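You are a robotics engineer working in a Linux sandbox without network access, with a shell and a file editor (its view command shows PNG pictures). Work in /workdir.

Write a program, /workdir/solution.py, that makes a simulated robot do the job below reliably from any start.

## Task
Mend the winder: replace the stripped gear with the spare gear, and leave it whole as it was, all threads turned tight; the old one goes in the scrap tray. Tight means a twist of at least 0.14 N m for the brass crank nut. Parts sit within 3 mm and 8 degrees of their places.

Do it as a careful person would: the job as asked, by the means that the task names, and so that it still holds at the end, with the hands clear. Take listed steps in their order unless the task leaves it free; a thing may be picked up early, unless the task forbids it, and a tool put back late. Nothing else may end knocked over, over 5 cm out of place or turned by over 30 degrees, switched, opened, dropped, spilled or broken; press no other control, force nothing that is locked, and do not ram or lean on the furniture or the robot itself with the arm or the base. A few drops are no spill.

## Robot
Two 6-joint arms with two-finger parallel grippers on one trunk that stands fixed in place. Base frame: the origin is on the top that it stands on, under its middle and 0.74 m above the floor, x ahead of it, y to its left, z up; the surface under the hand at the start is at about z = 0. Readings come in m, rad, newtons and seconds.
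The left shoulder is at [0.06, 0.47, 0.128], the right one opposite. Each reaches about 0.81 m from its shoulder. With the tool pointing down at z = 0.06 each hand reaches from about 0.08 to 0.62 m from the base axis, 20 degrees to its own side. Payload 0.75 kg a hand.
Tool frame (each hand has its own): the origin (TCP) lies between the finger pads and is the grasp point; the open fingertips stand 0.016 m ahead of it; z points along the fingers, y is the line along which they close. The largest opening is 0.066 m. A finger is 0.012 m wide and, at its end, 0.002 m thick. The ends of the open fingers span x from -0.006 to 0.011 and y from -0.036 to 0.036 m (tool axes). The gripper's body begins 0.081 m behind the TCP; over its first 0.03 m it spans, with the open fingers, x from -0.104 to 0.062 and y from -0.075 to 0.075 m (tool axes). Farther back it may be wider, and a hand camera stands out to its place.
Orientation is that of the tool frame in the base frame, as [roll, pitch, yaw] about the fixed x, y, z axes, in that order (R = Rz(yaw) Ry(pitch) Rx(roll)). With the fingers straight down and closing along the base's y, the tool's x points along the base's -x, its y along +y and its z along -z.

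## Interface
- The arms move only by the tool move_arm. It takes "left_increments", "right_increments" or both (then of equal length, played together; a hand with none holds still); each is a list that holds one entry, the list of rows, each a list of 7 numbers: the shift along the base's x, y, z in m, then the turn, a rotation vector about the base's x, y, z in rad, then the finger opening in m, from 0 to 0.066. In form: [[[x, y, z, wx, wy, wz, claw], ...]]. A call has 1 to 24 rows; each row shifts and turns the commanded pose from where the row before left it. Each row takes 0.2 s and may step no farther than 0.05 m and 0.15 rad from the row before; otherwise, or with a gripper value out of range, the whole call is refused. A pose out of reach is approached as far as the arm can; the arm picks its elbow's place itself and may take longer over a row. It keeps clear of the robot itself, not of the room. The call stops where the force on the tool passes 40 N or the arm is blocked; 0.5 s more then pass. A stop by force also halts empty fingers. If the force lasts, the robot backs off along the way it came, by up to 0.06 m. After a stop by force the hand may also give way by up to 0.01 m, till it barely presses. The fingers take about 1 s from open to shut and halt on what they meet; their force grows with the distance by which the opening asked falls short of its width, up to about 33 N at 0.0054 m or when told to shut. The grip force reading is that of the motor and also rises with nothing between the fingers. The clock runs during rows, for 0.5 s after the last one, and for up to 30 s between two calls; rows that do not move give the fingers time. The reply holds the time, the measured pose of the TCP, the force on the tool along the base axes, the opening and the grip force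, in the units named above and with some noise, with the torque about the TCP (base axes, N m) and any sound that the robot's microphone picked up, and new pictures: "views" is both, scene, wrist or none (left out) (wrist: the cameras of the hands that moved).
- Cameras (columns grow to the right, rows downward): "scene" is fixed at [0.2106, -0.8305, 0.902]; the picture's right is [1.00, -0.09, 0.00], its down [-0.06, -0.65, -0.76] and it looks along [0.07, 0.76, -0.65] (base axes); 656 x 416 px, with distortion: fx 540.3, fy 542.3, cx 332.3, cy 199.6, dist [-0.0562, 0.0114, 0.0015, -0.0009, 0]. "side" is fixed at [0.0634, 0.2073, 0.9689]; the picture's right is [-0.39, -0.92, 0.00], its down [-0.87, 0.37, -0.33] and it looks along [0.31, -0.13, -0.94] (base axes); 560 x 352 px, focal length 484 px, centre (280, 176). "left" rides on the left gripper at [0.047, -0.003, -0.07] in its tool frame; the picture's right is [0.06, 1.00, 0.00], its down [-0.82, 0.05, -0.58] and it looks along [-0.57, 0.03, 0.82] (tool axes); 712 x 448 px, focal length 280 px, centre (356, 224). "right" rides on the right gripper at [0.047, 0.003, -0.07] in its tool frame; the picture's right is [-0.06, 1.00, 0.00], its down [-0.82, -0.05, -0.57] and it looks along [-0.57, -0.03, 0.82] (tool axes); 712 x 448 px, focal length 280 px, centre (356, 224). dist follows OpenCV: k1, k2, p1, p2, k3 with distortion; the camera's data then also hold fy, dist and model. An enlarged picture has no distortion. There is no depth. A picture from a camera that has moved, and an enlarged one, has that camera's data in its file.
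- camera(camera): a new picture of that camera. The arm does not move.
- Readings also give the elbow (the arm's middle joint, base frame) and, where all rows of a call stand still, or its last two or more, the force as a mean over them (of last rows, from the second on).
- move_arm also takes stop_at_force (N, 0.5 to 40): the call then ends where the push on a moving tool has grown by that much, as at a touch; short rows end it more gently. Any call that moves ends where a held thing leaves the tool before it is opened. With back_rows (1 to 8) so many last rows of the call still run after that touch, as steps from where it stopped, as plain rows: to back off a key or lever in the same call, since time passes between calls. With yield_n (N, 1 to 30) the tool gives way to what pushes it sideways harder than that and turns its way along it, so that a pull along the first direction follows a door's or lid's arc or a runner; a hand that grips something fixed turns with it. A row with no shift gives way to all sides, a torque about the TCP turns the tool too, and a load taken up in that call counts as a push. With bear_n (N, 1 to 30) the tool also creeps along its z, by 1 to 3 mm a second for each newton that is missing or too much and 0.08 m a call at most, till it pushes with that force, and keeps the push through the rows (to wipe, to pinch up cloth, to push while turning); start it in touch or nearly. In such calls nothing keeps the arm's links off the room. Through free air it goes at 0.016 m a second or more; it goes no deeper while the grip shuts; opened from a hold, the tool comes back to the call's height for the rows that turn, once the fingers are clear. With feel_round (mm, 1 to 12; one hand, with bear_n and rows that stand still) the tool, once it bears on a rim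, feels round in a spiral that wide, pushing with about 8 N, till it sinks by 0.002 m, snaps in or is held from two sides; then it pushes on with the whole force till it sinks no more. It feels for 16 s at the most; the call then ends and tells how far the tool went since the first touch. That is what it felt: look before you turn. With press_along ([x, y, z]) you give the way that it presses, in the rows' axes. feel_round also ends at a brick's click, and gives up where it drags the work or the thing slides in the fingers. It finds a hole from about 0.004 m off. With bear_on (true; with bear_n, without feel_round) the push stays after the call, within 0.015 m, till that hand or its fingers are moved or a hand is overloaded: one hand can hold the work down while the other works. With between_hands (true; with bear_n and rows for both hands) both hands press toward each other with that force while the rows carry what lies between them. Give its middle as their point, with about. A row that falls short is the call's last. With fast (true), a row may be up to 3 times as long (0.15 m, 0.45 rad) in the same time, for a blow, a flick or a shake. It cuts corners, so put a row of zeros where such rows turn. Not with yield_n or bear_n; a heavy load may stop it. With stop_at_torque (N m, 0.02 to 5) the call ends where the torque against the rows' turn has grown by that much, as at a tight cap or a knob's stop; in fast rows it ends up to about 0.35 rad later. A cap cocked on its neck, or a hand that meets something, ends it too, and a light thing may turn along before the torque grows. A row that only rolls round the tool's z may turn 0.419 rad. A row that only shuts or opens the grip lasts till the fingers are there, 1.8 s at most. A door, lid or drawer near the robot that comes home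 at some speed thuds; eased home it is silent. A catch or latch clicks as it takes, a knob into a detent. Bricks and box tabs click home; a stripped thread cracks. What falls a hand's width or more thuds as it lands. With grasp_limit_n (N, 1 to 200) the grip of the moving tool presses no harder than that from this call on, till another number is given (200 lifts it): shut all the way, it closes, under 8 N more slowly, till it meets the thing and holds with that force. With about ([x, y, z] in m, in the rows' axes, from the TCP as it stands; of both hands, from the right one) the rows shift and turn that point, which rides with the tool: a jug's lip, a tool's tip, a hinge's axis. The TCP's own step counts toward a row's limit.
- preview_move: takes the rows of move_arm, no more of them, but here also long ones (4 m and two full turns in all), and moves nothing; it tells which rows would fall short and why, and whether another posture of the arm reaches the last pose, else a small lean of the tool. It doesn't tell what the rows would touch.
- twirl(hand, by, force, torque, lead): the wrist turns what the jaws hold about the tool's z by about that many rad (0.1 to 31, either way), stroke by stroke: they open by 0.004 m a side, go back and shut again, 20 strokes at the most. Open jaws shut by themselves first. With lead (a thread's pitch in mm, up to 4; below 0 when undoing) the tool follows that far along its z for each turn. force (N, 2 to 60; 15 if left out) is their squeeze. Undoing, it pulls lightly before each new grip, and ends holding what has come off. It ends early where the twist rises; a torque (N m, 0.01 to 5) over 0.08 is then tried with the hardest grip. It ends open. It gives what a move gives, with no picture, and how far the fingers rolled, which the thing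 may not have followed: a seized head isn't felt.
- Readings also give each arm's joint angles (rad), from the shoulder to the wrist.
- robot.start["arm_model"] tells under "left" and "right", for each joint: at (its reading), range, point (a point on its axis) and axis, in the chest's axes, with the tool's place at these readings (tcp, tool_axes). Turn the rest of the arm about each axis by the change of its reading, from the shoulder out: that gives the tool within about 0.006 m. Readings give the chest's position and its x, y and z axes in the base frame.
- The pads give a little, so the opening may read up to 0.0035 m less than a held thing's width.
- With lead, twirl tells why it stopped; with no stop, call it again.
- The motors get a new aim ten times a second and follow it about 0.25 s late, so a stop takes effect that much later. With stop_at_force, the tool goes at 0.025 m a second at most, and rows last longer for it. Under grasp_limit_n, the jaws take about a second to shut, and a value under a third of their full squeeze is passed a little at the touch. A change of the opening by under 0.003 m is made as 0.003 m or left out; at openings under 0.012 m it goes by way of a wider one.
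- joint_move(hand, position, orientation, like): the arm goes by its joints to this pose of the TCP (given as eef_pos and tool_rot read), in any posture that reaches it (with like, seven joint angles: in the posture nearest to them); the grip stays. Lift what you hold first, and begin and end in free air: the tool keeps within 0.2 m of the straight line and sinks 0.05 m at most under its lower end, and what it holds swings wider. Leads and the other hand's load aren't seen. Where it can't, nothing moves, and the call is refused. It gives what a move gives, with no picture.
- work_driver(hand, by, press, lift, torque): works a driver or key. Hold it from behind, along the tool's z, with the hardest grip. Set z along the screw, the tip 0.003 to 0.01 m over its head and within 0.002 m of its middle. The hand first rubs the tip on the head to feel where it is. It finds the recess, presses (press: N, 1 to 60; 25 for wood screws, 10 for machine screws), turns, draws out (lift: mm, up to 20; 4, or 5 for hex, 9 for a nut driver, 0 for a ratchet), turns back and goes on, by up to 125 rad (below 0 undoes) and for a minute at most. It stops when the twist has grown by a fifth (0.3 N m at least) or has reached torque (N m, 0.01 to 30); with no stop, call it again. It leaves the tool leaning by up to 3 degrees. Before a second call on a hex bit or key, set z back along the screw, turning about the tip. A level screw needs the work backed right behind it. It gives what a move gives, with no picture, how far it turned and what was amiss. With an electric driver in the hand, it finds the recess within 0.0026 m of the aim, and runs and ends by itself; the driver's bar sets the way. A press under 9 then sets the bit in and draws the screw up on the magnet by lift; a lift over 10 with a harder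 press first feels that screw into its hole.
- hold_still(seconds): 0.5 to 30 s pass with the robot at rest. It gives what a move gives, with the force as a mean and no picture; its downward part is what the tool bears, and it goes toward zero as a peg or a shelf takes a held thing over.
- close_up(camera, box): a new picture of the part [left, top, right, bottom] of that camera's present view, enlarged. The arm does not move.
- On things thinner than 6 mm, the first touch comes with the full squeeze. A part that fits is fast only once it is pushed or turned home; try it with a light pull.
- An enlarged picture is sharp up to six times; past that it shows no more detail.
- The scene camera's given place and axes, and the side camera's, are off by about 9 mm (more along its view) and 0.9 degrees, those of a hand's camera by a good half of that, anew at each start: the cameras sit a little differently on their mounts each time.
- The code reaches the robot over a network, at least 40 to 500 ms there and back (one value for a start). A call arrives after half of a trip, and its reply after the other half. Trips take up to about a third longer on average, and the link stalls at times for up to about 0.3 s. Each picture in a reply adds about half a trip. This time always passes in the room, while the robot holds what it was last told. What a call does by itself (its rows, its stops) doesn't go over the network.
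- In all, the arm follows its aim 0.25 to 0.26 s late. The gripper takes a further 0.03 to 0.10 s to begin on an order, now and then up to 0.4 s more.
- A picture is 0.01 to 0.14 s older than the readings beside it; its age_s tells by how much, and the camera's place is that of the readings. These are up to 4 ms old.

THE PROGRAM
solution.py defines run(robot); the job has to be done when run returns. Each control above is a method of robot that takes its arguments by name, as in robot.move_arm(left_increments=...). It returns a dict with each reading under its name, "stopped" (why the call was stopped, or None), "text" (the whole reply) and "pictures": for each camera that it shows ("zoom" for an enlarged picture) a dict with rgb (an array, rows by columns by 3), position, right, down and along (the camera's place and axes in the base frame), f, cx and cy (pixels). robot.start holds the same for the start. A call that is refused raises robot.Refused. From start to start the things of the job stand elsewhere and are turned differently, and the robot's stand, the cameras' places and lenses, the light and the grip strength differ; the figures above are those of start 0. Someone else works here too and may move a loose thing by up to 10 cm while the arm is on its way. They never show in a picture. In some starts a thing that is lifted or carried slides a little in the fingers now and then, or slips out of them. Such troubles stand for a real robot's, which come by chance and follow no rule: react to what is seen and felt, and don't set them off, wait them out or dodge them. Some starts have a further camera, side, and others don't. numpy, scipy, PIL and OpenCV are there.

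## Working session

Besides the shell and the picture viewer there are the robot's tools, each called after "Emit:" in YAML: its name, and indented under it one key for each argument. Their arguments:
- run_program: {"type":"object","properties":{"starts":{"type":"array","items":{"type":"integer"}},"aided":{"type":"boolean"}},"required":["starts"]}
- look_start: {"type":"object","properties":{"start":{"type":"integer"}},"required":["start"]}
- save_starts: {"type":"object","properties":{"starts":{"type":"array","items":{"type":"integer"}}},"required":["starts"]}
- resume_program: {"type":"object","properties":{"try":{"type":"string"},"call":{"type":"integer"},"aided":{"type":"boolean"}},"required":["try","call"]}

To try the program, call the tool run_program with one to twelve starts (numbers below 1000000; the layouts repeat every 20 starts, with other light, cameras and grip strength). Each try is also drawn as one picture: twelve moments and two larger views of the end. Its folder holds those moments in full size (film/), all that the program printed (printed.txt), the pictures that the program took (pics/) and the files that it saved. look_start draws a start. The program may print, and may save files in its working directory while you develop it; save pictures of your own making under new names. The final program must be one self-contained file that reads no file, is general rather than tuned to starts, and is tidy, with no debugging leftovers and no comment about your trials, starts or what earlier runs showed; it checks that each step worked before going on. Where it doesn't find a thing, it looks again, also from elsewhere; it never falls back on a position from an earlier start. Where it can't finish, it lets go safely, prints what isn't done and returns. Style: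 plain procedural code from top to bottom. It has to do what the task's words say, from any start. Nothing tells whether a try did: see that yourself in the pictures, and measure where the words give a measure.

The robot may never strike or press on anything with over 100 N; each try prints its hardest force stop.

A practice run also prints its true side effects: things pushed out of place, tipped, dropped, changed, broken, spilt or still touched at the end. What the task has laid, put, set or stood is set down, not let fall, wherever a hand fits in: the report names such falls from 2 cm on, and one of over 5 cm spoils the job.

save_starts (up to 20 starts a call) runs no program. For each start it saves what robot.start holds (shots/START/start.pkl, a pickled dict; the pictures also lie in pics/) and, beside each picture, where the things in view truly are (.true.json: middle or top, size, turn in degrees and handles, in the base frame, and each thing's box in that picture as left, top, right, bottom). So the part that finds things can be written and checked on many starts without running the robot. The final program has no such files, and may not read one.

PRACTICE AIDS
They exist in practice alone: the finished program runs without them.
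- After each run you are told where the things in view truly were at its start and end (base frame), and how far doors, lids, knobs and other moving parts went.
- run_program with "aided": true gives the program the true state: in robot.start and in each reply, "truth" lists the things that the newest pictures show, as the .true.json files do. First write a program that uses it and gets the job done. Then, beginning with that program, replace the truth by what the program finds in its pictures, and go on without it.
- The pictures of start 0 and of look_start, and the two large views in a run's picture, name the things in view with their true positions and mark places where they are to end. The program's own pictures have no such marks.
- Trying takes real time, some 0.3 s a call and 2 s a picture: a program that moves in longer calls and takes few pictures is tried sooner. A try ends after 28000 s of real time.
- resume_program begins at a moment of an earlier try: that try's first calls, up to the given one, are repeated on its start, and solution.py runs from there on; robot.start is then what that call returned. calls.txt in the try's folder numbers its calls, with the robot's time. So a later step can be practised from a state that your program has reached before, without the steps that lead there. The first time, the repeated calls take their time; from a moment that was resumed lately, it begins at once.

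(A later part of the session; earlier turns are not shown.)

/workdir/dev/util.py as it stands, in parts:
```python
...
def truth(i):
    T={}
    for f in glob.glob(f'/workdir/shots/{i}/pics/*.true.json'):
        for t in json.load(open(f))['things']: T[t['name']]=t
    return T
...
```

```bash
cd /workdir; cat dev/p3_model.py dev/p4_parts.py
```

```text
from p2_arm import *
#---8<---

# ---------------------------------------------------------------- fitting shapes to pictures
# A thing is a list of solids (blocks and drums, in millimetres) with a pose. A solid's edges are sought by
# their change of 'colour', by 'any' change where it is shiny, or not at all; rough is the size of its teeth.

COLOURS = {'mat': (95, 150, 115), 'wood': (215, 195, 160), 'red': (195, 55, 50), 'white': (225, 220, 210),
           'black': (50, 47, 47), 'brass': (190, 145, 35), 'hole': (45, 35, 25), 'steel': (150, 148, 145),
           'felt': (150, 142, 145), 'blue': (160, 185, 215), 'amber': (220, 165, 85), 'shade': (110, 100, 90)}


def block(colour, x0, x1, y0, y1, z0, z1, edges='colour'):
    return Record(round=False, colour=colour, edges=edges, rough=0.0, size=np.array([x0, x1, y0, y1, z0, z1]) / 1000)


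def drum(colour, x, y, r0, r1, z0, z1, edges='colour', rough=0.0):
    return Record(round=True, colour=colour, edges=edges, rough=rough / 1000, size=np.array([x, y, r0, r1, z0, z1]) / 1000)


def shift_group(group, T):
    """Give the first thing this pose, and take the others along."""
    change = T @ np.linalg.inv(group[0].T)
    for item in group:
        item.T = change @ item.T


def distance_to(solid, eye, d):
    """How far along each ray the solid begins, in its own frame."""
    with np.errstate(divide='ignore', invalid='ignore'):
        if not solid.round:
            ends = (solid.size.reshape(3, 2).T[:, None] - eye) / d
            near, far = ends.min(0).max(1), ends.max(0).min(1)
            return np.where((near < far) & (near > 0), near, np.inf)
        x, y, r0, r1, z0, z1 = solid.size
        o, taper = eye[:2] - [x, y], (r1 - r0) / (z1 - z0)
        r, dr = r0 + taper * (eye[2] - z0), taper * d[:, 2]
        a, b = np.sum(d[:, :2] ** 2, 1) - dr ** 2, d[:, :2] @ o - r * dr
        wall = (-b - np.sqrt(b * b - a * (o @ o - r * r))) / a
        height = eye[2] + wall * d[:, 2]
        best = np.where((height > z0) & (height < z1) & (wall > 0), wall, np.inf)
        for z, radius in ((z0, r0), (z1, r1)):
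            t = (z - eye[2]) / d[:, 2]
            on_lid = (np.linalg.norm(o + t[:, None] * d[:, :2], axis=1) < radius) & (t > 0)
            best = np.where(on_lid, np.minimum(best, t), best)
        return best


def cast(view, things, pixels):
    """For each pixel, the number of the solid that shows there (the last number is the mat), and its depth."""
    d, depths = rays(view, pixels), []
    for item in things:
        camera = inv(item.T) @ view.T
        depths += [distance_to(solid, camera[:3, 3], d @ camera[:3, :3].T) for solid in item.solids]
    depths = np.array(depths + [np.full(len(d), 99.0)])
    return depths.argmin(0), depths.min(0)


def outline_of(solid, eye, spacing):
    """Points along a solid's edges, with the edges' directions."""
    points, tangents, lines = [], [], []
    if solid.round:
        x, y, r0, r1, z0, z1 = solid.size
        for r, z in ((r0, z0), (r1, z1))[int(z1 - z0 < 2e-4):]:
            count = max(12, int(2 * np.pi * r / spacing))
            a = np.arange(count) * 2 * np.pi / count
            points.append(np.column_stack([x + r * np.cos(a), y + r * np.sin(a), 0 * a + z]))
            tangents.append(np.column_stack([-np.sin(a), np.cos(a), 0 * a]))
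        graze = (r0 + (r1 - r0) * (eye[2] - z0) / (z1 - z0)) / max(np.hypot(eye[0] - x, eye[1] - y), 1e-6)
        if abs(graze) < 0.98:
            for a in np.arctan2(eye[1] - y, eye[0] - x) + np.array([-1, 1]) * np.arccos(graze):
                lines.append([[x + r * np.cos(a), y + r * np.sin(a), z] for r, z in ((r0, z0), (r1, z1))])
    else:
        corners = np.stack(np.meshgrid(*solid.size.reshape(3, 2), indexing='ij'), -1).reshape(8, 3)
        lines = [[corners[i], corners[i + k]] for k in (1, 2, 4) for i in range(8) if not i & k]
    for a, b in np.array(lines).reshape(-1, 2, 3):
        count = int(norm(b - a) / spacing)
        points.append(a + np.outer((np.arange(count) + 1) / (count + 1), b - a))
        tangents.append(np.tile(unit(b - a), (count, 1)))
    return np.vstack(points), np.vstack(tangents)


def expected_edges(view, group, others):
    """The group's edges that should show in the view, in its first thing's frame, with the change across each."""
    things = list(group) + list(others)
    solids = [solid for item in things for solid in item.solids]
    rows, number = [], 0
    for item in group:
        eye = apply(inv(item.T), view.T[:3, 3])
        for solid in item.solids:
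            if solid.edges:
                points, tangents = outline_of(solid, eye, max(4 * norm(eye - UP * solid.size[5]) / view.f, 0.0006))
                rows.append(np.column_stack([apply(item.T, points), tangents @ item.T[:3, :3].T, [number] * len(points)]))
            number += 1
    rows = np.vstack(rows)
    pixels, normals = edge_normals(view, rows[:, :3], rows[:, 3:6])
    depth = apply(inv(view.T), rows[:, :3])[:, 2]
    keep = inside(view, pixels, 2) & (depth > 0.02) & ~behind_fingers(view, pixels)
    rows, pixels, normals, depth = rows[keep], pixels[keep], normals[keep], depth[keep]
    owner = rows[:, 6].astype(int)
    palette = np.array([COLOURS[solid.colour] for solid in solids] + [COLOURS['mat']], float)
    shown, depths = cast(view, things, np.vstack([pixels + k * normals for k in (0.3, -0.3, 2, -2)]))
    shown, depths = shown.reshape(4, -1), depths.reshape(4, -1)
    keep = ((shown[0] == owner) != (shown[1] == owner)) & (depths[:2].min(0) > depth - 0.004)
    keep &= np.all(palette[shown[:2]] == palette[shown[2:]], axis=(0, 2))
    change = palette[shown[0]] - palette[shown[1]]
    change -= 0.55 * change.mean(1, keepdims=True)
    shiny = np.array([solid.edges == 'any' for solid in solids])[owner]
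    keep &= (np.linalg.norm(change, axis=1) > 30) | shiny
    back = inv(group[0].T)
    return Record(points=apply(back, rows[keep, :3]), tangents=rows[keep, 3:6] @ back[:3, :3].T, owner=owner[keep],
                  change=unit(change[keep]), shiny=shiny[keep], rough=np.array([s.rough for s in solids])[owner[keep]])


def match_edges(view, edges, T, reach):
    """Each edge point's place and normal, how far along that the picture's edge lies, and how sure that is."""
    points = apply(T, edges.points)
    pixels, normals = edge_normals(view, points, edges.tangents @ T[:3, :3].T)
    limit = reach + edges.rough * view.f / apply(inv(view.T), points)[:, 2]
    span = int(limit.max())
    slope = slopes(view, pixels, normals, span)
    response = np.where(edges.shiny[:, None], 0.6 * np.linalg.norm(slope, axis=2), np.einsum('nkc,nc->nk', slope, edges.change))
    away = np.abs(np.linspace(-span, span, response.shape[1])) / limit[:, None]
    offset, strength = peak(response * np.exp(-0.35 * away ** 2 * (reach > 3)) * (away < 1.01), span)
    return points, normals, offset, np.clip((strength - 2) / 6, 0, 1)


RESTING = np.array([0.02, 0.02, 1e-5, 1e-5, 1e-5, 0.5])


def fit_shape(views, group, others=(), slack=RESTING, within=0.006, prior=None):
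    """Move the group till its edges lie on those in the views; gives the share of its edges that were found.

    slack is how far it may lie from the prior pose, in shifts and turns, or the covariance of these."""
    lead = group[0]
    prior = lead.T.copy() if prior is None else prior
    firm = np.linalg.inv(slack) if np.ndim(slack) == 2 else np.diag(1 / np.asarray(slack) ** 2)
    for stage, part in enumerate((1, 1, 0.7, 0.5, 0.3, 0.2, 0.1, 0.05, 0.05)):
        if stage % 2 == 0:
            expected = [expected_edges(view, group, others) for view in views]
        info, pull, found = firm.copy(), firm @ gap(prior, lead.T), [np.zeros(8)]
        for view, edges in zip(views, expected):
            if len(edges.points):
                scale = view.f / norm(view.T[:3, 3] - apply(lead.T, edges.points.mean(0)))
                reach = int(np.clip(part * within * scale, 3, 30))
                points, normals, offset, sure = match_edges(view, edges, lead.T, reach)
                sharp = max(0.35 * reach, 1.5e-4 * scale) + 2 * edges.rough * scale
                weight = sure / (1 + (offset / sharp) ** 2) ** 2 / (4 * sharp ** 2)
                J = edge_rows(view, points, normals, lead.T[:3, 3])
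                info, pull = info + J.T @ (J * weight[:, None]), pull + J.T @ (weight * offset)
                found.append(sure * (np.abs(offset) < max(1.3, 5e-4 * scale) + edges.rough * scale))
        shift_group(group, moved(lead.T, np.linalg.solve(info, pull)))
    return float(np.mean(np.concatenate(found)))


def search(views, group, middle, radius, turns, count=4):
    """The likeliest poses, with their scores, within radius of middle, the group being turned by these turns."""
    lead = group[0]
    size = max(norm(footprint(solid, 0.01)[0, :2]) for solid in lead.solids)
    cell = float(np.clip(size / 14, 0.0015, 0.006))
    sky = Record(T=pose(np.diag([1.0, -1, -1]), lead.T[:3, 3] + 5 * UP), f=20 / (2.5 * cell), centre=np.array([500, 500]),
                 rgb=np.zeros((1000, 1000, 0)), grip=None)
    edges = expected_edges(sky, group, [])
    points = apply(lead.T, edges.points) - [*lead.T[:2, 3], 0]
    normals = np.cross(edges.tangents @ lead.T[:3, :3].T, UP) * 1.3 * cell
    usable = np.flatnonzero(edges.change.any(1) & (np.linalg.norm(normals, axis=1) > cell))
    n, pad = int(radius / cell), int(np.abs(points[:, :2]).max() * 1.5 / cell) + 4
    steps = np.arange(-n - pad, n + pad + 1) * cell
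    ground = np.stack(np.meshgrid(middle[0] + steps, middle[1] + steps, [0.0], indexing='ij'), -1)[:, :, 0]
    total, seen = np.zeros((2, len(turns), 2 * n + 1, 2 * n + 1), np.float32)
    for view in views:
        layers = {}
        for i in usable:
            key = (round(points[i, 2], 3), *edges.change[i].round(1))
            if key not in layers:
                pixels = project(view, ground + UP * key[0]).astype(np.float32)
                layer = cv2.remap(view.soft @ np.float32(key[1:]) / 30, pixels[..., 0], pixels[..., 1], cv2.INTER_LINEAR)
                layers[key] = np.where(inside(view, pixels) & ~behind_fingers(view, pixels), layer, np.float32('nan'))
            probes = np.einsum('kab,sb->ksa', turn(np.outer(turns, UP)), [points[i] + normals[i], points[i] - normals[i]])
            for k, pair in enumerate(np.rint(probes[..., :2] / cell).astype(int) + pad):
                a, b = (layers[key][u:u + 2 * n + 1, v:v + 2 * n + 1] for u, v in pair)
                step = a - b
                seen[k] += step == step
                total[k] += np.fmax(np.minimum(step, 1), -1) + (step != step)
    score, places = total / (seen + 0.7 * len(usable)), []
    for _ in range(count):
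        k, u, v = np.unravel_index(np.argmax(score), score.shape)
        T = pose(turn(UP * turns[k]) @ lead.T[:3, :3], ground[u + pad, v + pad] + UP * lead.T[2, 3])
        places.append((float(score[k, u, v]), T))
        near = np.abs(wrap(np.asarray(turns) - turns[k])) < 0.6
        score[near, max(u - 5, 0):u + 6, max(v - 5, 0):v + 6] = -1
    return places, 2 * cell


def footprint(solid, spacing):
    """Points round a solid's lower rim, in their order."""
    if solid.round:
        x, y, r0, r1, z0, _ = solid.size
        a = np.linspace(0, 2 * np.pi, max(8, int(7 * r0 / spacing)), endpoint=False)
        return np.column_stack([x + max(r0, r1) * np.cos(a), y + max(r0, r1) * np.sin(a), 0 * a + z0])
    x0, x1, y0, y1, z0, _ = solid.size
    corners = np.array([[x1, y1, z0], [x0, y1, z0], [x0, y0, z0], [x1, y0, z0]])
    return np.vstack([np.linspace(a, b, int(norm(b - a) / spacing) + 1, endpoint=False)
                      for a, b in zip(corners, np.roll(corners, -1, 0))])


def find_shape(views, group, others, middle, radius, turns, slack=RESTING):
    """Put the group where it fits the views best; gives the share of its edges that were found."""
    places, within = search(views, group, middle, radius, turns)
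    fits = []
    for score, T in places:
        shift_group(group, T)
        share = fit_shape(views, group, others, slack, within + 0.002)
        fits.append((share * score, share, group[0].T))
    _, share, T = max(fits, key=lambda fit: fit[0])
    shift_group(group, T)
    return share
from p3_model import *
#---8<---

# ---------------------------------------------------------------- the winder's parts and the trays
# Each part's frame lies in the middle of its underside; the winder's x runs from the cone toward the crank.
# seat: the part's place on the winder (x, z). grasp: the point taken, in its frame. headings: the hand's turns
# that suit it. symmetry: the turn after which it fits again. opening, width: of the fingers, open and on it.
# entries: heights over its seat where it meets a pin or a shank.

ROUND = np.arange(12) * np.pi / 6


def thing(name, solids, **facts):
    return Record(name=name, solids=solids, T=np.eye(4), place=None, **facts)


def part(name, solids, seat, grasp, headings, symmetry, opening, width, entries):
    return thing(name, solids, seat=upright(seat[0] / 1000, 0, seat[1] / 1000), grasp=np.array(grasp) / 1000,
                 headings=headings, symmetry=symmetry, opening=opening / 1000, width=width / 1000,
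                 entries=np.array(entries) / 1000)


def middle_gear(name, colour):
    solids = [drum(colour, 0, 0, 20.8, 20.8, 0, 10, rough=1.5), drum(colour, 0, 0, 8.6, 8.6, 10, 16, edges=None),
              drum('shade', 0, 0, 4.2, 4.2, 16, 16.05)]
    return part(name, solids, (-7.5, 16), (0, 0, 11.3), ROUND, np.pi / 6, 29, 16.8, [16])


def shafted_gear(name, x, radius, top):
    solids = [drum('black', 0, 0, radius, radius, 0, 10, rough=1.5), drum('black', 0, 0, 10, 10, 10, 35.5),
              block('black', -6.7, 6.7, -6.7, 6.7, 35.5, top)]
    return thing(name, solids, seat=upright(x / 1000, 0, 0.016))


def make_things():
    base = [block('wood', -102.1, 102.1, -55.1, 55.1, 4, 13.4), block('wood', -99, 99, -52, 52, 13.4, 16, edges=None),
            drum('steel', 50, 0, 4, 4, 16, 78, edges='any'), drum('steel', 50, 0, 4, 3, 78, 80, edges='any'),
            drum('steel', -7.5, 0, 3.8, 2, 16, 31.8, edges=None), drum('steel', -92, 45, 2, 2, 16, 90, edges=None),
            drum('steel', -95, 42, 9, 9, 90, 107, edges=None)]
    cover = [block('red', -65.8, 94.2, -43, 43, 0, 20.3), block('red', -5.3, 6.7, -21.5, 21.5, 20.3, 34),
             drum('black', 50, 0, 10.7, 10.7, 20.3, 20.35), drum('black', -43.6, 0, 10.7, 10.7, 20.3, 20.35)]
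    cone = [drum('white', 0, 0, 38, 38, 0.3, 2.5), drum('white', 0, 0, 19.5, 19.5, 2.5, 11),
            drum('white', 0, 0, 19.5, 13.8, 11, 89.2), drum('shade', 0, 0, 9.9, 9.9, 89.2, 89.25)]
    crank = [drum('red', 0, 0, 13.8, 13.8, 0.2, 15.8), block('red', 10, 41, -7.9, 7.9, 0.2, 9.2),
             drum('black', 35, 0, 8.8, 8.8, 14.5, 36.2), drum('black', 35, 0, 5, 5, 9.2, 14.5, edges=None),
             block('black', -7.25, 7.25, -7.25, 7.25, 15.8, 15.85, edges='any')]
    nut = [drum('brass', 0, 0, 14.3, 14.3, 3.3, 13.3, edges=None), drum('brass', 0, 0, 14.3, 14.3, 13.3, 13.4, 'any', 0.4),
           drum('hole', 0, 0, 4.2, 4.2, 13.4, 13.45, edges='any')]
    return Record(
        base=thing('winder', base), large=shafted_gear('large gear', 50, 35.5, 52), pinion=shafted_gear('pinion', -43.6, 15, 50),
        old=middle_gear('stripped gear', 'amber'), spare=middle_gear('spare gear', 'white'),
        cover=part('cover', cover, (0, 16.1), (0.7, 0, 23), [np.pi / 2, -np.pi / 2], 2 * np.pi, 28, 11.1, [35, 18]),
        cone=part('cone', cone, (-43.6, 52.2), (0, 0, 63), ROUND, np.pi / 2, 50, 29.7, [14]),
        crank=part('crank', crank, (50, 52.3), (0, 0, 6.7), [0.0, np.pi], 2 * np.pi, 40, 25.8, [16]),
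        nut=part('nut', nut, (50, 69), (0, 0, 4.5), ROUND, np.pi / 6, 38, 28.3, [11]),
        scrap=thing('scrap tray', [block('black', -65, 65, -50, 50, 22, 26), block('black', -62, 62, -47, 47, 0, 22)]),
        tray=thing('blue tray', [block('blue', -130, 130, -150, 150, 9.6, 12.2)]))
```

```bash
cd /workdir; cat dev/p5_room.py; cat dev/dbg.py dev/rec.py dev/vw.py dev/util.py
```

```text
from p4_parts import *
#---8<---

# ---------------------------------------------------------------- room on the bench
# The bench is a map of cells. What is not bare mat, the blue tray's floor or a known thing counts as an
# obstacle: a low one where it is small, and one that rises steeply where it is large.

CELL = 0.005
BENCH = np.stack(np.meshgrid(np.arange(-0.1, 0.75, CELL), np.arange(-0.8, 0.8, CELL), [0.0], indexing='ij'), -1)[:, :, 0]
TRAY_FLOOR = 0.005
LEVEL = 0.01


def cells_of(points):
    cells = np.rint((points[..., :2] - BENCH[0, 0, :2]) / CELL).astype(int)
    return np.clip(cells, 0, np.array(BENCH.shape[:2]) - 1)


def shadow(points):
    """The cells under the hull of these points."""
    hull = cv2.convexHull(np.ascontiguousarray(cells_of(points)[:, ::-1], np.int32))
    return cv2.fillConvexPoly(np.zeros(BENCH.shape[:2], np.uint8), hull, 1) > 0


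def rims(solid, spacing=0.012):
    low = footprint(solid, spacing)
    return np.vstack([low, low + UP * (solid.size[5] - solid.size[4])])


def distance_from(mask):
    return cv2.distanceTransform((~mask).astype(np.uint8), cv2.DIST_L2, 5) * CELL


def heights_of(things):
    heights = np.zeros(BENCH.shape[:2])
    for item in things:
        for solid in item.solids:
            points = apply(item.T, rims(solid))
            heights = np.maximum(heights, shadow(points) * points[:, 2].max())
    return heights


def map_bench(shop, views):
    clear = np.zeros(BENCH.shape[:2], bool)
    for view in views:
        pixels = project(view, BENCH)
        clear |= inside(view, pixels) & ~behind_fingers(view, pixels) & is_mat(sample(view.soft, pixels))
    clear = distance_from(distance_from(~clear) > CELL) < 1.5 * CELL
    clear |= distance_from(heights_of(standing(shop)) > 0) < 2.5 * CELL
    clear = distance_from(distance_from(clear) > CELL) > CELL
    tray = heights_of([shop.tray]) > 0 if shop.tray.place else np.zeros_like(clear)
    large = distance_from(distance_from(clear | tray) > 0.075) < 0.075
    shop.obstacles = np.where(clear, 0, np.minimum(0.028 + 2 * distance_from(~large), 0.27))
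    shop.obstacles[tray] = np.where(distance_from(~tray) > 0.02, 0, 0.013)[tray]
    shop.ground = tray * TRAY_FLOOR


def ground_under(shop, points):
    return shop.ground[tuple(np.moveaxis(cells_of(points), -1, 0))]


def standing(shop, but=()):
    """The winder and those parts that are known to stand somewhere."""
    return [item for item in shop.items if item.place in ('winder', 'bench') and all(item is not b for b in but)]


def room_around(shop, but=(), also=()):
    """For each level and cell, how far off the nearest obstacle is."""
    heights, room = np.maximum(shop.obstacles, heights_of(standing(shop, but) + list(also))), []
    for z in np.arange(0, 0.4, LEVEL):
        beside = np.minimum(distance_from(heights > z + 0.002), 1.0)
        room.append(np.minimum(beside, room[-1] + LEVEL) if room else beside)
    return np.array(room, np.float32)


def clearance(room, poses, points):
    """How far each point lies from an obstacle, in each pose."""
    world = apply_each(poses, points)
    cells = cells_of(world)
    return room[np.clip(world[..., 2] / LEVEL + 0.25, 0, len(room) - 1).astype(int), cells[..., 0], cells[..., 1]]


def hand_points(opening):
    """Points on the fingers, the camera and the underside of the gripper's body, in the grip frame."""
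    points = [[x, side * y, -h] for h in (0, 0.02, 0.04, 0.06, 0.08) for x in (-0.002 - 0.36 * h, 0.008 + 0.2 * h)
              for y in {opening / 2, opening / 2 + 0.45 * h} for side in (-1, 1)]
    points += [[x, y, -0.078] for x in (0.035, 0.06) for y in (-0.02, 0, 0.02)]
    points += [[x, y, -0.097] for x in np.linspace(-0.104, 0.062, 8) for y in np.linspace(-0.075, 0.075, 7)]
    return np.array(points)


def part_points(item):
    return np.vstack([rims(solid) for solid in item.solids] + [np.zeros((1, 3))])


def awkwardness(arm, room, poses, opening, sweep=0.0):
    """How badly each grip pose suits the arm, for nearness to obstacles and to the ends of its reach."""
    crowding = np.exp(-clearance(room, poses, hand_points(opening)) / 0.012)
    radius = np.linalg.norm(poses[:, :2, 3] - arm.points[1][:2], axis=1)
    turned = np.abs(twist(arm, poses)) + sweep
    return (3 * crowding.max(1) + 0.3 * crowding.sum(1) + 0.05 * turned + 20 * np.maximum(turned - 2.7, 0)
            + 50 * np.maximum(span(arm, poses) - 0.565, 0) + 30 * np.maximum(0.22 - radius, 0))


def easiest(arm, room, poses, opening, sweep=0.0):
    return int(np.argmin(awkwardness(arm, room, np.array(poses), opening, sweep)))


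def reaches(arm, point):
    return span(arm, fingers_down(point, 0.0)) < LONGEST - 0.008


def free_spot(shop, arm, item, hold, taker=None):
    """A pose in which to set the part down: on the blue tray or out of the way, or within the taker's reach."""
    room = room_around(shop, [item], [spot for name, spot in shop.reserved.items() if name != item.name and not taker])
    points = BENCH[::3, ::3].reshape(-1, 3)
    points = points + UP * ground_under(shop, points)[:, None]
    points = points[(np.linalg.norm(points - arm.points[1], axis=1) < 0.6) & (room[0][tuple(cells_of(points).T)] > 0.02)]
    poses = np.tile([upright(yaw=yaw) for yaw in ROUND], (len(points), 1, 1))
    poses[:, :3, 3] = np.repeat(points, len(ROUND), axis=0)
    grips = poses @ inv(hold)
    margin = clearance(room, poses, part_points(item) * [1, 1, 0]).min(1)
    if not np.any(margin > 0.012):
        raise Failed(f'there is no room to set the {item.name} down')
    cost = awkwardness(arm, room, grips, item.opening) + 50 * (margin <= 0.012) + 2 * np.exp(-margin / 0.015)
    if taker:
        cost += 60 * np.maximum(span(taker, grips) - 0.555, 0) + 2 * span(taker, grips) + span(arm, grips)
    else:
        cost += 8 * np.maximum(span(arm, grips) - 0.46, 0) - (poses[:, 2, 3] > 0)
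        cost += 2 * np.linalg.norm(poses[:, :2, 3] - shop.base.T[:2, 3], axis=1)
    return poses[np.argmin(cost)]


def reserve(shop, arm, item, taker=None):
    spot = thing(item.name, item.solids)
    spot.T = free_spot(shop, arm, item, inv(fingers_down(item.grasp, item.headings[0])), taker)
    shop.reserved[item.name] = spot


def other_arm(shop, arm):
    return shop.arms[shop.arms[0] is arm]


def travel(shop, arm, goal, **options):
    """Up, across and down to the goal, no higher than it takes to clear what is on the bench."""
    here, room, points = grip_pose(arm), room_around(shop), hand_points(arm.claw if arm.held is None else arm.opening)
    if arm.held is not None:
        points = np.vstack([points, apply(arm.hold, part_points(arm.held))])
    line = line_of_poses(arm, here, goal, 0.01)
    for height in np.arange(max(here[2, 3], goal[2, 3]), 0.4, 0.01):
        line[:, 2, 3] = height
        if clearance(room, line, points).min() > 0.017:
            break
    if height > here[2, 3] + 0.004:
        move(arm, raised(here, height - here[2, 3]), 0.02, dwell=0, relax=False, learn=False)
    if height > goal[2, 3] + 0.004:
        move(arm, line[-1], 0.035)
    return move(arm, goal, 0.035 if height <= goal[2, 3] + 0.004 else 0.02, **options)
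"""dev helpers used inside runs"""
import pickle,os,numpy as np,cv2
N=[0]
def keep(view,tag):
    os.makedirs('views',exist_ok=True); N[0]+=1
    d={k:v for k,v in vars(view).items() if k!='soft'}
    pickle.dump(d,open(f'views/{N[0]:03d}_{tag}.pkl','wb')); return view
def loadview(path):
    from types import SimpleNamespace
    d=pickle.load(open(path,'rb')); d['soft']=cv2.GaussianBlur(d['rgb'].astype(np.float32),(0,0),0.8)
    return SimpleNamespace(**d)
def save_state(arms,extra=None,name='state'):
    pickle.dump(([{k:v for k,v in vars(a).items() if k!='robot'} for a in arms],extra),open(name+'.pkl','wb'))
def load_state(robot,path):
    from types import SimpleNamespace
    A,extra=pickle.load(open(path,'rb'))
    return [SimpleNamespace(robot=robot,**a) for a in A],extra
import pickle, numpy as np, os
class Rec:
    """wraps robot; logs every call and reply (without rgb) to log.pkl"""
    def __init__(s, robot):
        s._r=robot; s.start=robot.start; s.Refused=robot.Refused; s.n=0
        s._f=open('log.pkl','wb'); s._dump('start',{},robot.start)
    def _dump(s,name,kw,r):
        d=dict(r); 
        d['pictures']={c:{k:v for k,v in p.items() if k!='rgb'} for c,p in (r.get('pictures') or {}).items()}
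        pickle.dump((s.n,name,kw,d),s._f); s._f.flush()
    def __getattr__(s,name):
        f=getattr(s._r,name)
        def g(**kw):
            s.n+=1
            r=f(**kw); s._dump(name,kw,r); return r
        return g
def load(run):
    out=[]
    with open(f'/workdir/runs/{run}/log.pkl','rb') as f:
        while True:
            try: out.append(pickle.load(f))
            except EOFError: break
    return out
from util import *; from dbg import *
run=sys.argv[1]; fs=sorted(glob.glob(f'/workdir/runs/{run}*/views/*.pkl'))
if len(sys.argv)>4: fs=[f for f in fs if int(f.split('/')[-1][:3]) in list(map(int,sys.argv[4:]))]
mont([loadview(f).rgb[...,::-1] for f in fs],int(sys.argv[2]),'/workdir/tmp/m1.png',float(sys.argv[3]),[f.split('/')[-1][:-4] for f in fs])
import json,glob,pickle,sys,cv2,numpy as np
sys.path.insert(0,'/workdir/tmp')
from mont import mont
np.set_printoptions(precision=2,suppress=True,linewidth=200)
def loadpic(path):
    p=json.load(open(path[:-4]+'.json'))
    p={k:(np.array(v) if isinstance(v,list) else v) for k,v in p.items()}
    p['rgb']=cv2.imread(path)[...,::-1].copy()
    return p
def shot(i): return pickle.load(open(f'/workdir/shots/{i}/start.pkl','rb'))
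def truth(i):
    T={}
    for f in glob.glob(f'/workdir/shots/{i}/pics/*.true.json'):
        for t in json.load(open(f))['things']: T[t['name']]=t
    return T
def overlay(view,things,im=None,others=()):
    from p3_model import expected_edges,project,apply,match_edges
    im=view.rgb[...,::-1].copy() if im is None else im
    for t in things:
        e=expected_edges(view,[t],[o for o in list(things)+list(others) if o is not t])
        if not len(e.points): continue
        P,_,off,sure=match_edges(view,e,t.T,3); sc=view.f/np.linalg.norm(P.mean(0)-view.T[:3,3])
        for u,o,s,r in zip(project(view,apply(t.T,e.points)),off,sure,e.rough):
            cv2.circle(im,(int(u[0]*16),int(u[1]*16)),14,(255,255,0) if abs(o)<max(1.3,5e-4*sc)+r*sc and s>0.5 else (255,0,255),-1,cv2.LINE_AA,4)
    return im
def fit_sizes(obs,free,rounds=(0.003,0.002,0.001,0.0005,0.0004)):
    """obs: list of (view, things). free: list of (name,[(solid,index,sign)...]) sizes or (name,thing,axis) poses"""
    from p3_model import expected_edges,project,apply,match_edges,edge_normals,outline_of,inv,moved,norm
    def bump(f,d):
        if len(f)==2:
            for s,i,sg in f[1]: s.size[i]+=sg*d
        else:
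            for t in (f[1] if isinstance(f[1],list) else [f[1]]):
                e=np.zeros(6); e[f[2]]=d; t.T=t.T@moved(np.eye(4),e)
    def locate(solid,pts):
        s=solid.size
        if solid.round:
            h=(pts[:,2]-s[4])/(s[5]-s[4]); a=np.arctan2(pts[:,1]-s[1],pts[:,0]-s[0])
            def f():
                s=solid.size; r=s[2]+h*(s[3]-s[2]); return np.column_stack([s[0]+r*np.cos(a),s[1]+r*np.sin(a),s[4]+h*(s[5]-s[4])])
        else:
            lo,hi=s[0::2].copy(),s[1::2].copy(); h=(pts-lo)/(hi-lo)
            def f(): s=solid.size; return s[0::2]+h*(s[1::2]-s[0::2])
        return f
    for w in rounds:
        C=[]
        for v,ts in obs:
            for t in ts:
                e=expected_edges(v,[t],[o for o in ts if o is not t])
                if not len(e.points): continue
                sc=v.f/norm(v.T[:3,3]-apply(t.T,e.points.mean(0))); reach=int(np.clip(w*sc,3,30))
                P,N,off,sure=match_edges(v,e,t.T,reach); sh=max(0.35*reach,1.5e-4*sc)+2*e.rough*sc
                for i in np.unique(e.owner):
                    m=e.owner==i; C.append((v,t,locate(t.solids[i],e.points[m]),N[m],off[m],(sure/(1+(off/sh)**2)**2/sh**2)[m]))
        pred=lambda:np.concatenate([np.sum(project(v,apply(t.T,f()))*N,1) for v,t,f,N,_,_ in C])
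        p0=pred(); J=[]
        for f in free: bump(f,1e-5); J.append((pred()-p0)/1e-5); bump(f,-1e-5)
        J=np.array(J).T; off=np.concatenate([c[4] for c in C]); W=np.concatenate([c[5] for c in C])
        H=J.T@(J*W[:,None])+np.diag([1/0.002**2 if len(f)==2 or f[2]<3 else 100 for f in free]); d=np.linalg.solve(H,J.T@(W*off))
        for f,x in zip(free,d): bump(f,x)
    sd=np.sqrt(np.diag(np.linalg.inv(H)))*1000
    print('  '.join(f"{f[0]}={f[1][0][0].size[f[1][0][1]]*1000:.2f}({s:.2f})" for f,s in zip(free,sd) if len(f)==2))
def rectify(view,T,z,x0,x1,y0,y1,px=12,grid=5):
    """view laid on the plane z (mm) of frame T; x right, y up"""
    from p1_geom import project,apply
    xs=np.arange(x0,x1,1/px); ys=np.arange(y1,y0,-1/px); X,Y=np.meshgrid(xs,ys)
    u=project(view,apply(T,np.stack([X,Y,0*X+z],-1)/1000)).astype(np.float32)
    im=cv2.remap(view.rgb[...,::-1].copy(),u[...,0],u[...,1],cv2.INTER_LINEAR)
    im=(255*(im/255.)**0.7).astype(np.uint8)
    if grid:
      for x in range(int(np.ceil(x0/grid))*grid,int(x1)+1,grid):
        for y in range(int(np.ceil(y0/grid))*grid,int(y1)+1,grid):
            cv2.circle(im,(int((x-x0)*px),int((y1-y)*px)),1,(255,255,0),-1)
        if x%10==0: cv2.putText(im,str(x),(int((x-x0)*px)-8,12),0,0.4,(255,0,255))
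    return im
def V(run,n):
    from dbg import loadview
    return loadview(glob.glob(f'/workdir/runs/{run}*/views/{n:03d}_*.pkl')[0])
```

```bash
cd /workdir; cat solution.py; cat dev/xp.py; cat dev/an19.py; cat dev/an21.py; ls runs; cat tmp/mont.py
```

```text
import sys; sys.path.insert(0,'/workdir/dev')
from xp import *
from shapes1 import *
def run(robot):
    robot=Rec(robot); F=open('out.txt','w')
    def P(*a): print(robot.n,*a,file=F,flush=True)
    arms,W=load_state(robot,'/workdir/runs/018_start14/s159.pkl'); L,R=arms
    W=pickle.load(open('/workdir/dev/W18.pkl','rb'))
    def G(p,hd,lean=0): return fingers_down(apply(W,p),yaw_of(W)+hd,lean)
    def snap(tag,*zs):
        v=keep(look(L),tag); out=[v]
        for p,s in zs: out.append(keep(enlarge(L,v,p,s),tag+'z'))
        return out
    def ind(T): return np.r_[T[:3,3]*1000,np.degrees(Rotation.from_matrix(T[:3,:3]).as_euler('xyz'))]
    def over(g,high):
        move(L,pose(grip_pose(L)[:3,:3],[*grip_pose(L)[:2,3],high])); move(L,pose(g[:3,:3],[*g[:2,3],high]),0.04)
    def take(name,sol,at,hd,o,lift,size):
        t=thing(sol,pickle.load(open(f'/workdir/tmp/{name}18.pkl','rb'))); t.T=upright(*t.T[:2,3],0,yaw_of(t.T))
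        if name in('nut','cone'): t.T=upright(*t.T[:2,3],0,-np.pi/2)
        g=lambda:fingers_down(apply(t.T,at),yaw_of(t.T)+hd)
        over(g(),0.19); set_fingers(L,o); move(L,raised(g(),0.04)); vs=snap(name+'0',(t.T[:3,3],size)); P(name,'fit',fit_thing(vs,t),ind(t.T))
        move(L,raised(g(),0.015)); settle(L,raised(g(),0.015),0.0008,0.002); move(L,g(),0.005); settle(L,g())
        set_fingers(L,0,grasp_limit_n=200); vs=snap(name+'1',(t.T[:3,3],size)); P(' w',L.opening,fit_thing(vs,t,within=0.003),ind(t.T))
        hold=inv(grip_pose(L))@t.T
        move(L,raised(g(),lift),0.01); vs=snap(name+'2',((grip_pose(L)@hold)[:3,3],size))
        t.T=grip_pose(L)@hold; s=fit_thing(vs,t,slack=[0.002]*3+[0.03]*3,within=0.003); P(' inhand',s,gap(t.T,grip_pose(L)@hold)*1e3)
        return hold
    def trial(name,hold,seat,entry,dx,dy,a,depth=0.009):
        S=W@upright(seat[0]+dx,dy,seat[1],a); e=raised(S,entry)@inv(hold); h=hover(L,e,0.003)
        move(L,raised(h,0.002)); ok=settle(L,h,0.0005,0.001,0.006)
        rel=lambda:ind(inv(W@upright(seat[0],0,seat[1]))@grip_pose(L)@hold)
        P('try',name,dx,dy,a,ok,rel()); dip(L,depth); P('   dip',rel())
        r=move(L,raised(S,-0.003)@inv(hold),0.003,learn=False); P('   down',rel(),r['stopped'],r.get('sound'))
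        snap(name+'in')
    def out(hold,seat,h): move(L,raised(W@upright(seat[0],0,seat[1]),h)@inv(hold),0.004)
    def leave(o,high):
        set_fingers(L,o); move(L,raised(grip_pose(L),0.03),0.006); move(L,pose(grip_pose(L)[:3,:3],[*grip_pose(L)[:2,3],high])); snap('left',(apply(W,[0,0,0.05]),0.07)); save_state(arms,W,f's{robot.n}')
    hold=take('cover',COVER,[0.0007,0.002,0.023],np.pi/2,0.028,0.09,0.09); seat=(0,0.016)
    over(W@inv(hold),0.125)
    for d in ((0.002,0,0),(0,0.002,0),(0,0,0.03),(0,0,0)):
        trial('cover',hold,seat,0.05,*d,0.012)
        if any(d): out(hold,seat,0.056)
    leave(0.028,0.14)
    hold=take('cone',CONE,[0.0015,0,0.063],0,0.05,0.09,0.05); seat=(-0.0436,0.052)
    over(W@upright(seat[0])@inv(hold),0.17)
    for d in ((0.001,0,0),(0,0.002,0),(0,-0.003,0),(0,0,0.1),(0,0,0.25),(0,0,0)):
        trial('cone',hold,seat,0.014,*d)
        if any(d): out(hold,seat,0.02)
    leave(0.05,0.19)
"""exploration helpers"""
from shapes0 import *
from rec import Rec
from dbg import *
np.set_printoptions(precision=1,suppress=True,linewidth=200)
base=[block('wood',-102.1,102.1,-55.1,55.1,4,13.4)]
def arc(arm,q,dz):
    T,points,axes=true_grip(arm,q)
    return q+np.eye(6)[1]*dz/jacobian(points,axes,T[:3,3])[2,1]
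def hover(arm,goal,h):
    return true_grip(arm,arc(arm,solve_joints(arm,goal,arm.q),h))[0]
def dip(arm,depth):
    return follow(arm,np.linspace(arm.q,arc(arm,arm.q,-depth),4),learn=False,least=1e-5)
from p4_parts import *
from util import *; import time
class Rb: pass
ims=[]
for i in range(20):
    rb=Rb(); rb.start=shot(i); mat=Record(phase=None); arms=[make_arm(rb,n,mat) for n in('left','right')]
    vs=calibrate_hands(arms); T=truth(i); t=make_things()
    seated=[t.large,t.pinion,t.cover,t.cone,t.crank,t.nut]
    for p in seated: p.T=p.seat.copy()
    t0=time.time(); s=find_shape(vs,[t.base]+seated,[],(0.3,0.0),0.3,np.arange(36)*np.pi/18); t1=time.time()-t0
    def err(it,n):
        c=T[n].get('centre',T[n].get('top')); return np.round(np.r_[(it.T[:2,3]-c[:2])*1000,np.degrees(wrap(yaw_of(it.T)-np.radians(T[n]['yaw']),2*np.pi if it is t.base else np.pi))])
    s2=find_shape(vs,[t.scrap],[t.base]+seated,(0.3,-0.15),0.3,np.arange(18)*np.pi/18); t2=time.time()-t0
    t.spare.T=upright(z=0.005); s3=find_shape(vs,[t.spare],[t.base]+seated,(0.3,-0.15),0.3,[0.]); t3=time.time()-t0
    s4=find_shape(vs,[t.tray],[t.base]+seated,(0.3,0.35),0.25,np.arange(36)*np.pi/36); t4=time.time()-t0
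    print(i,[v.exact for v in vs],'W',round(s,2),err(t.base,'wool winder base'),'scrap',round(s2,2),err(t.scrap,'winder scrap'),'spare',round(s3,2),err(t.spare,'spare gear')[:2],'tray',round(s4,2),err(t.tray,'blue tray'),np.round([t1,t2,t3,t4],1))
    if i in(0,3,12,16): ims+=[overlay(v,[t.base]+seated+[t.scrap,t.spare,t.tray]) for v in vs]
mont(ims,2,'/workdir/tmp/m1.png',1)
from p5_room import *
import p5_room
from util import *; import time
class Rb: pass
def rect(t,grow=0):
    c=t.get('centre',t.get('top')); sx,sy=t['size'][:2]
    return shadow(apply(upright(c[0],c[1],0,np.radians(t['yaw'])),[[u*(sx/2+grow),v*(sy/2+grow),0] for u in(-1,1) for v in(-1,1)]))
ims=[]
for i in range(20):
    rb=Rb(); rb.start=shot(i); arms=[make_arm(rb,n,None) for n in('left','right')]; T=truth(i); shop=make_things(); shop.arms=arms
    B=i in(7,10,15,19); arm=arms[B]; dy=-0.2*B
    def at(n,z=0): c=T[n].get('centre',T[n].get('top')); return upright(c[0],c[1],z,np.radians(T[n]['yaw']))
    shop.base.T=at('wool winder base'); shop.base.place='winder'; shop.tray.T=at('blue tray'); shop.tray.place='bench'
    shop.items=[shop.base,shop.large,shop.pinion,shop.old,shop.cover,shop.cone,shop.crank,shop.nut]
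    for p in shop.items[1:]: p.T=shop.base.T@p.seat; p.place='winder'
    X,Y=BENCH[...,0],BENCH[...,1]
    bare=(X>0.09)&(X<0.7)&(Y>-0.55+dy)&(Y<0.65+dy)&~((X>0.51)&(abs(Y-0.16-dy)<0.21))&~((X>0.19)&(X<0.61)&(Y<-0.3+dy))
    for y in(.47,-.47): bare&=np.hypot(X-.06,Y-y)>0.1
    sp=dict(T['spare gear'],size=[.13,.11]); bare&=~rect(sp,0.005)&~rect(T['winder scrap'],0.012)&~rect(T['blue tray'])&~rect(T['wool winder base'],0.005)
    p5_room.project=lambda v,P:np.zeros(P.shape[:-1]+(2,)); p5_room.inside=lambda v,p:bare; p5_room.behind_fingers=lambda v,p:~bare; p5_room.is_mat=lambda c:bare; p5_room.sample=lambda a,b:0
    map_bench(shop,[Record(soft=0)]); out=[]; t0=time.time(); G=[]; shop.reserved={}
    if not B: reserve(shop,arm,shop.spare,arms[1])
    reserve(shop,arm,shop.cover); reserve(shop,arm,shop.cone)
    for p in (shop.nut,shop.crank,shop.cone,shop.cover,shop.old):
        room=room_around(shop,[p]); hs=[0,np.pi] if p is shop.nut else p.headings
        gs=[p.T@fingers_down(p.grasp,h) for h in hs]; k=easiest(arm,room,gs,p.opening,0.85*(p is shop.nut)); c0=clearance(room,gs[k][None],hand_points(p.opening)).min()
        arm.held=p; arm.hold=inv(gs[k])@p.T; p.place='hand'
        p.T=free_spot(shop,arm,p,arm.hold,arms[1] if p is shop.old and not B else None); g=p.T@inv(arm.hold); shop.reserved.pop(p.name,0); room=room_around(shop)
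        out.append(f'{p.name[:5]} h{np.degrees(hs[k]):.0f} c{c0*1e3:.0f}>{clearance(room,g[None],hand_points(p.opening)).min()*1e3:.0f}/{clearance(room,p.T[None],part_points(p)*[1,1,0]).min()*1e3:.0f} s{span(arm,gs[k]):.2f}>{span(arm,g):.2f}'); p.place='bench'; G.append(g)
    if i in(1,7,10,15,17,19): print(i,' | '.join(out),f'{span(arms[1],g):.2f} {time.time()-t0:.1f}s')
    h=np.maximum(shop.obstacles,heights_of(standing(shop))); im=cv2.applyColorMap(np.uint8(np.sqrt(h/0.3)*255),cv2.COLORMAP_VIRIDIS)
    for g in G:
        a,b=cells_of(apply(g,[[0,0,0],[-0.04,0,0]])); cv2.line(im,tuple(a[::-1]),tuple(b[::-1]),(0,0,255))
    ims.append(im[::-1,::-1][10:150,30:290])
mont(ims,4,'/workdir/tmp/m1.png',1.6,list(range(20)))
002_start7
003_start7
004_start7
005_start0
006_start0
007_start2
008_start14
009_start14
010_start14
011_start14
011_start7
012_start14
013_start14
014_start14
015_start14
016_start14
017_start14
018_start14
019_start14
020_start14
import sys, cv2, numpy as np
def mont(files, cols, out, scale=1.0, labels=None):
    ims=[cv2.imread(f) if isinstance(f,str) else f for f in files]
    h=max(i.shape[0] for i in ims if i is not None); w=max(i.shape[1] for i in ims if i is not None)
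    rows=(len(ims)+cols-1)//cols
    M=np.zeros((rows*h,cols*w,3),np.uint8)
    for k,i in enumerate(ims):
        if i is None: continue
        i=i.copy()
        if labels: cv2.putText(i,str(labels[k]),(5,22),0,0.7,(255,0,255),2)
        M[k//cols*h:k//cols*h+i.shape[0],k%cols*w:k%cols*w+i.shape[1]]=i
    if scale!=1: M=cv2.resize(M,None,fx=scale,fy=scale,interpolation=cv2.INTER_AREA if scale<1 else cv2.INTER_CUBIC)
    cv2.imwrite(out,M)
if __name__=='__main__':
    mont(sys.argv[4:],int(sys.argv[1]),sys.argv[3],float(sys.argv[2]),[f.split('/')[-1] for f in sys.argv[4:]])
```

View /workdir/start0/pics/000_scene.png

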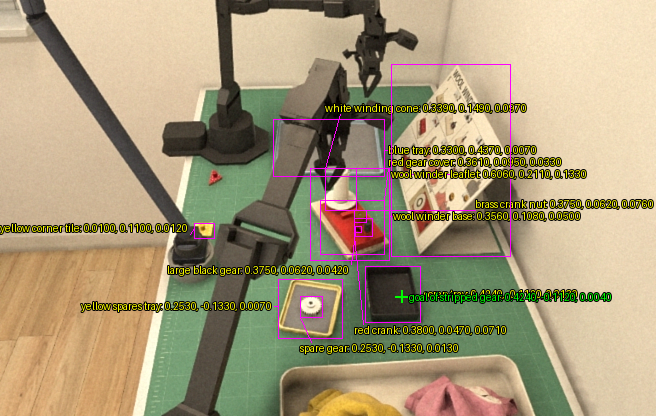

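View /workdir/start0/pics/000_side.png

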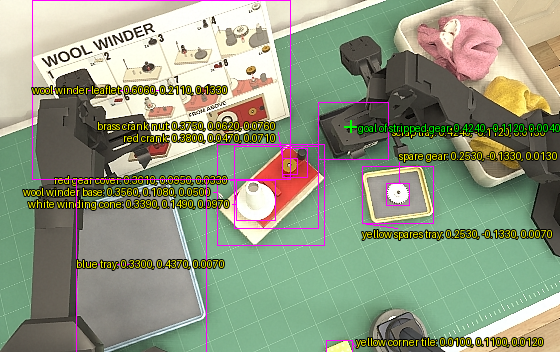

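```bash
cd /workdir/dev; python3 -c "
from util import *
import collections
C=collections.Counter()
for i in range(20):
    T=truth(i)
    for n,t in T.items(): C[(n,tuple(np.round(t['size'],3)) if 'gear' in n or 'tray' in n or 'scrap' in n else '')]+=1
for k,v in sorted(C.items()): print(k,v)
"; cat /workdir/runs/020_start14/calls.txt | tail -5; ls /workdir/runs/020_start14
```

```text
('blue tray', (np.float64(0.26), np.float64(0.3), np.float64(0.013))) 20
('brass crank nut', '') 20
('cream sewing basket', '') 11
('large black gear', (np.float64(0.071), np.float64(0.071), np.float64(0.052))) 20
('pink t-shirt', '') 5
('red crank', '') 20
('red gear cover', (np.float64(0.16), np.float64(0.086), np.float64(0.034))) 20
('red point tile', '') 14
('scrap tray', (np.float64(0.13), np.float64(0.1), np.float64(0.026))) 18
('spare gear', (np.float64(0.042), np.float64(0.042), np.float64(0.016))) 20
('spindle pinion', '') 1
('white winding cone', '') 20
('winder scrap', (np.float64(0.124), np.float64(0.094))) 20
('wool winder base', '') 20
('wool winder leaflet', '') 18
('yellow corner tile', '') 14
('yellow spares tray', (np.float64(0.13), np.float64(0.11), np.float64(0.013))) 18
('yellow t-shirt', '') 14
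439 806.0 s move_arm
440 808.5 s move_arm
441 810.1 s move_arm
442 810.9 s move_arm
443 811.1 s close_up
calls.txt
film
film.png
log.pkl
out.txt
pics
printed.txt
s137.pkl
s60.pkl
solution.py
views
```

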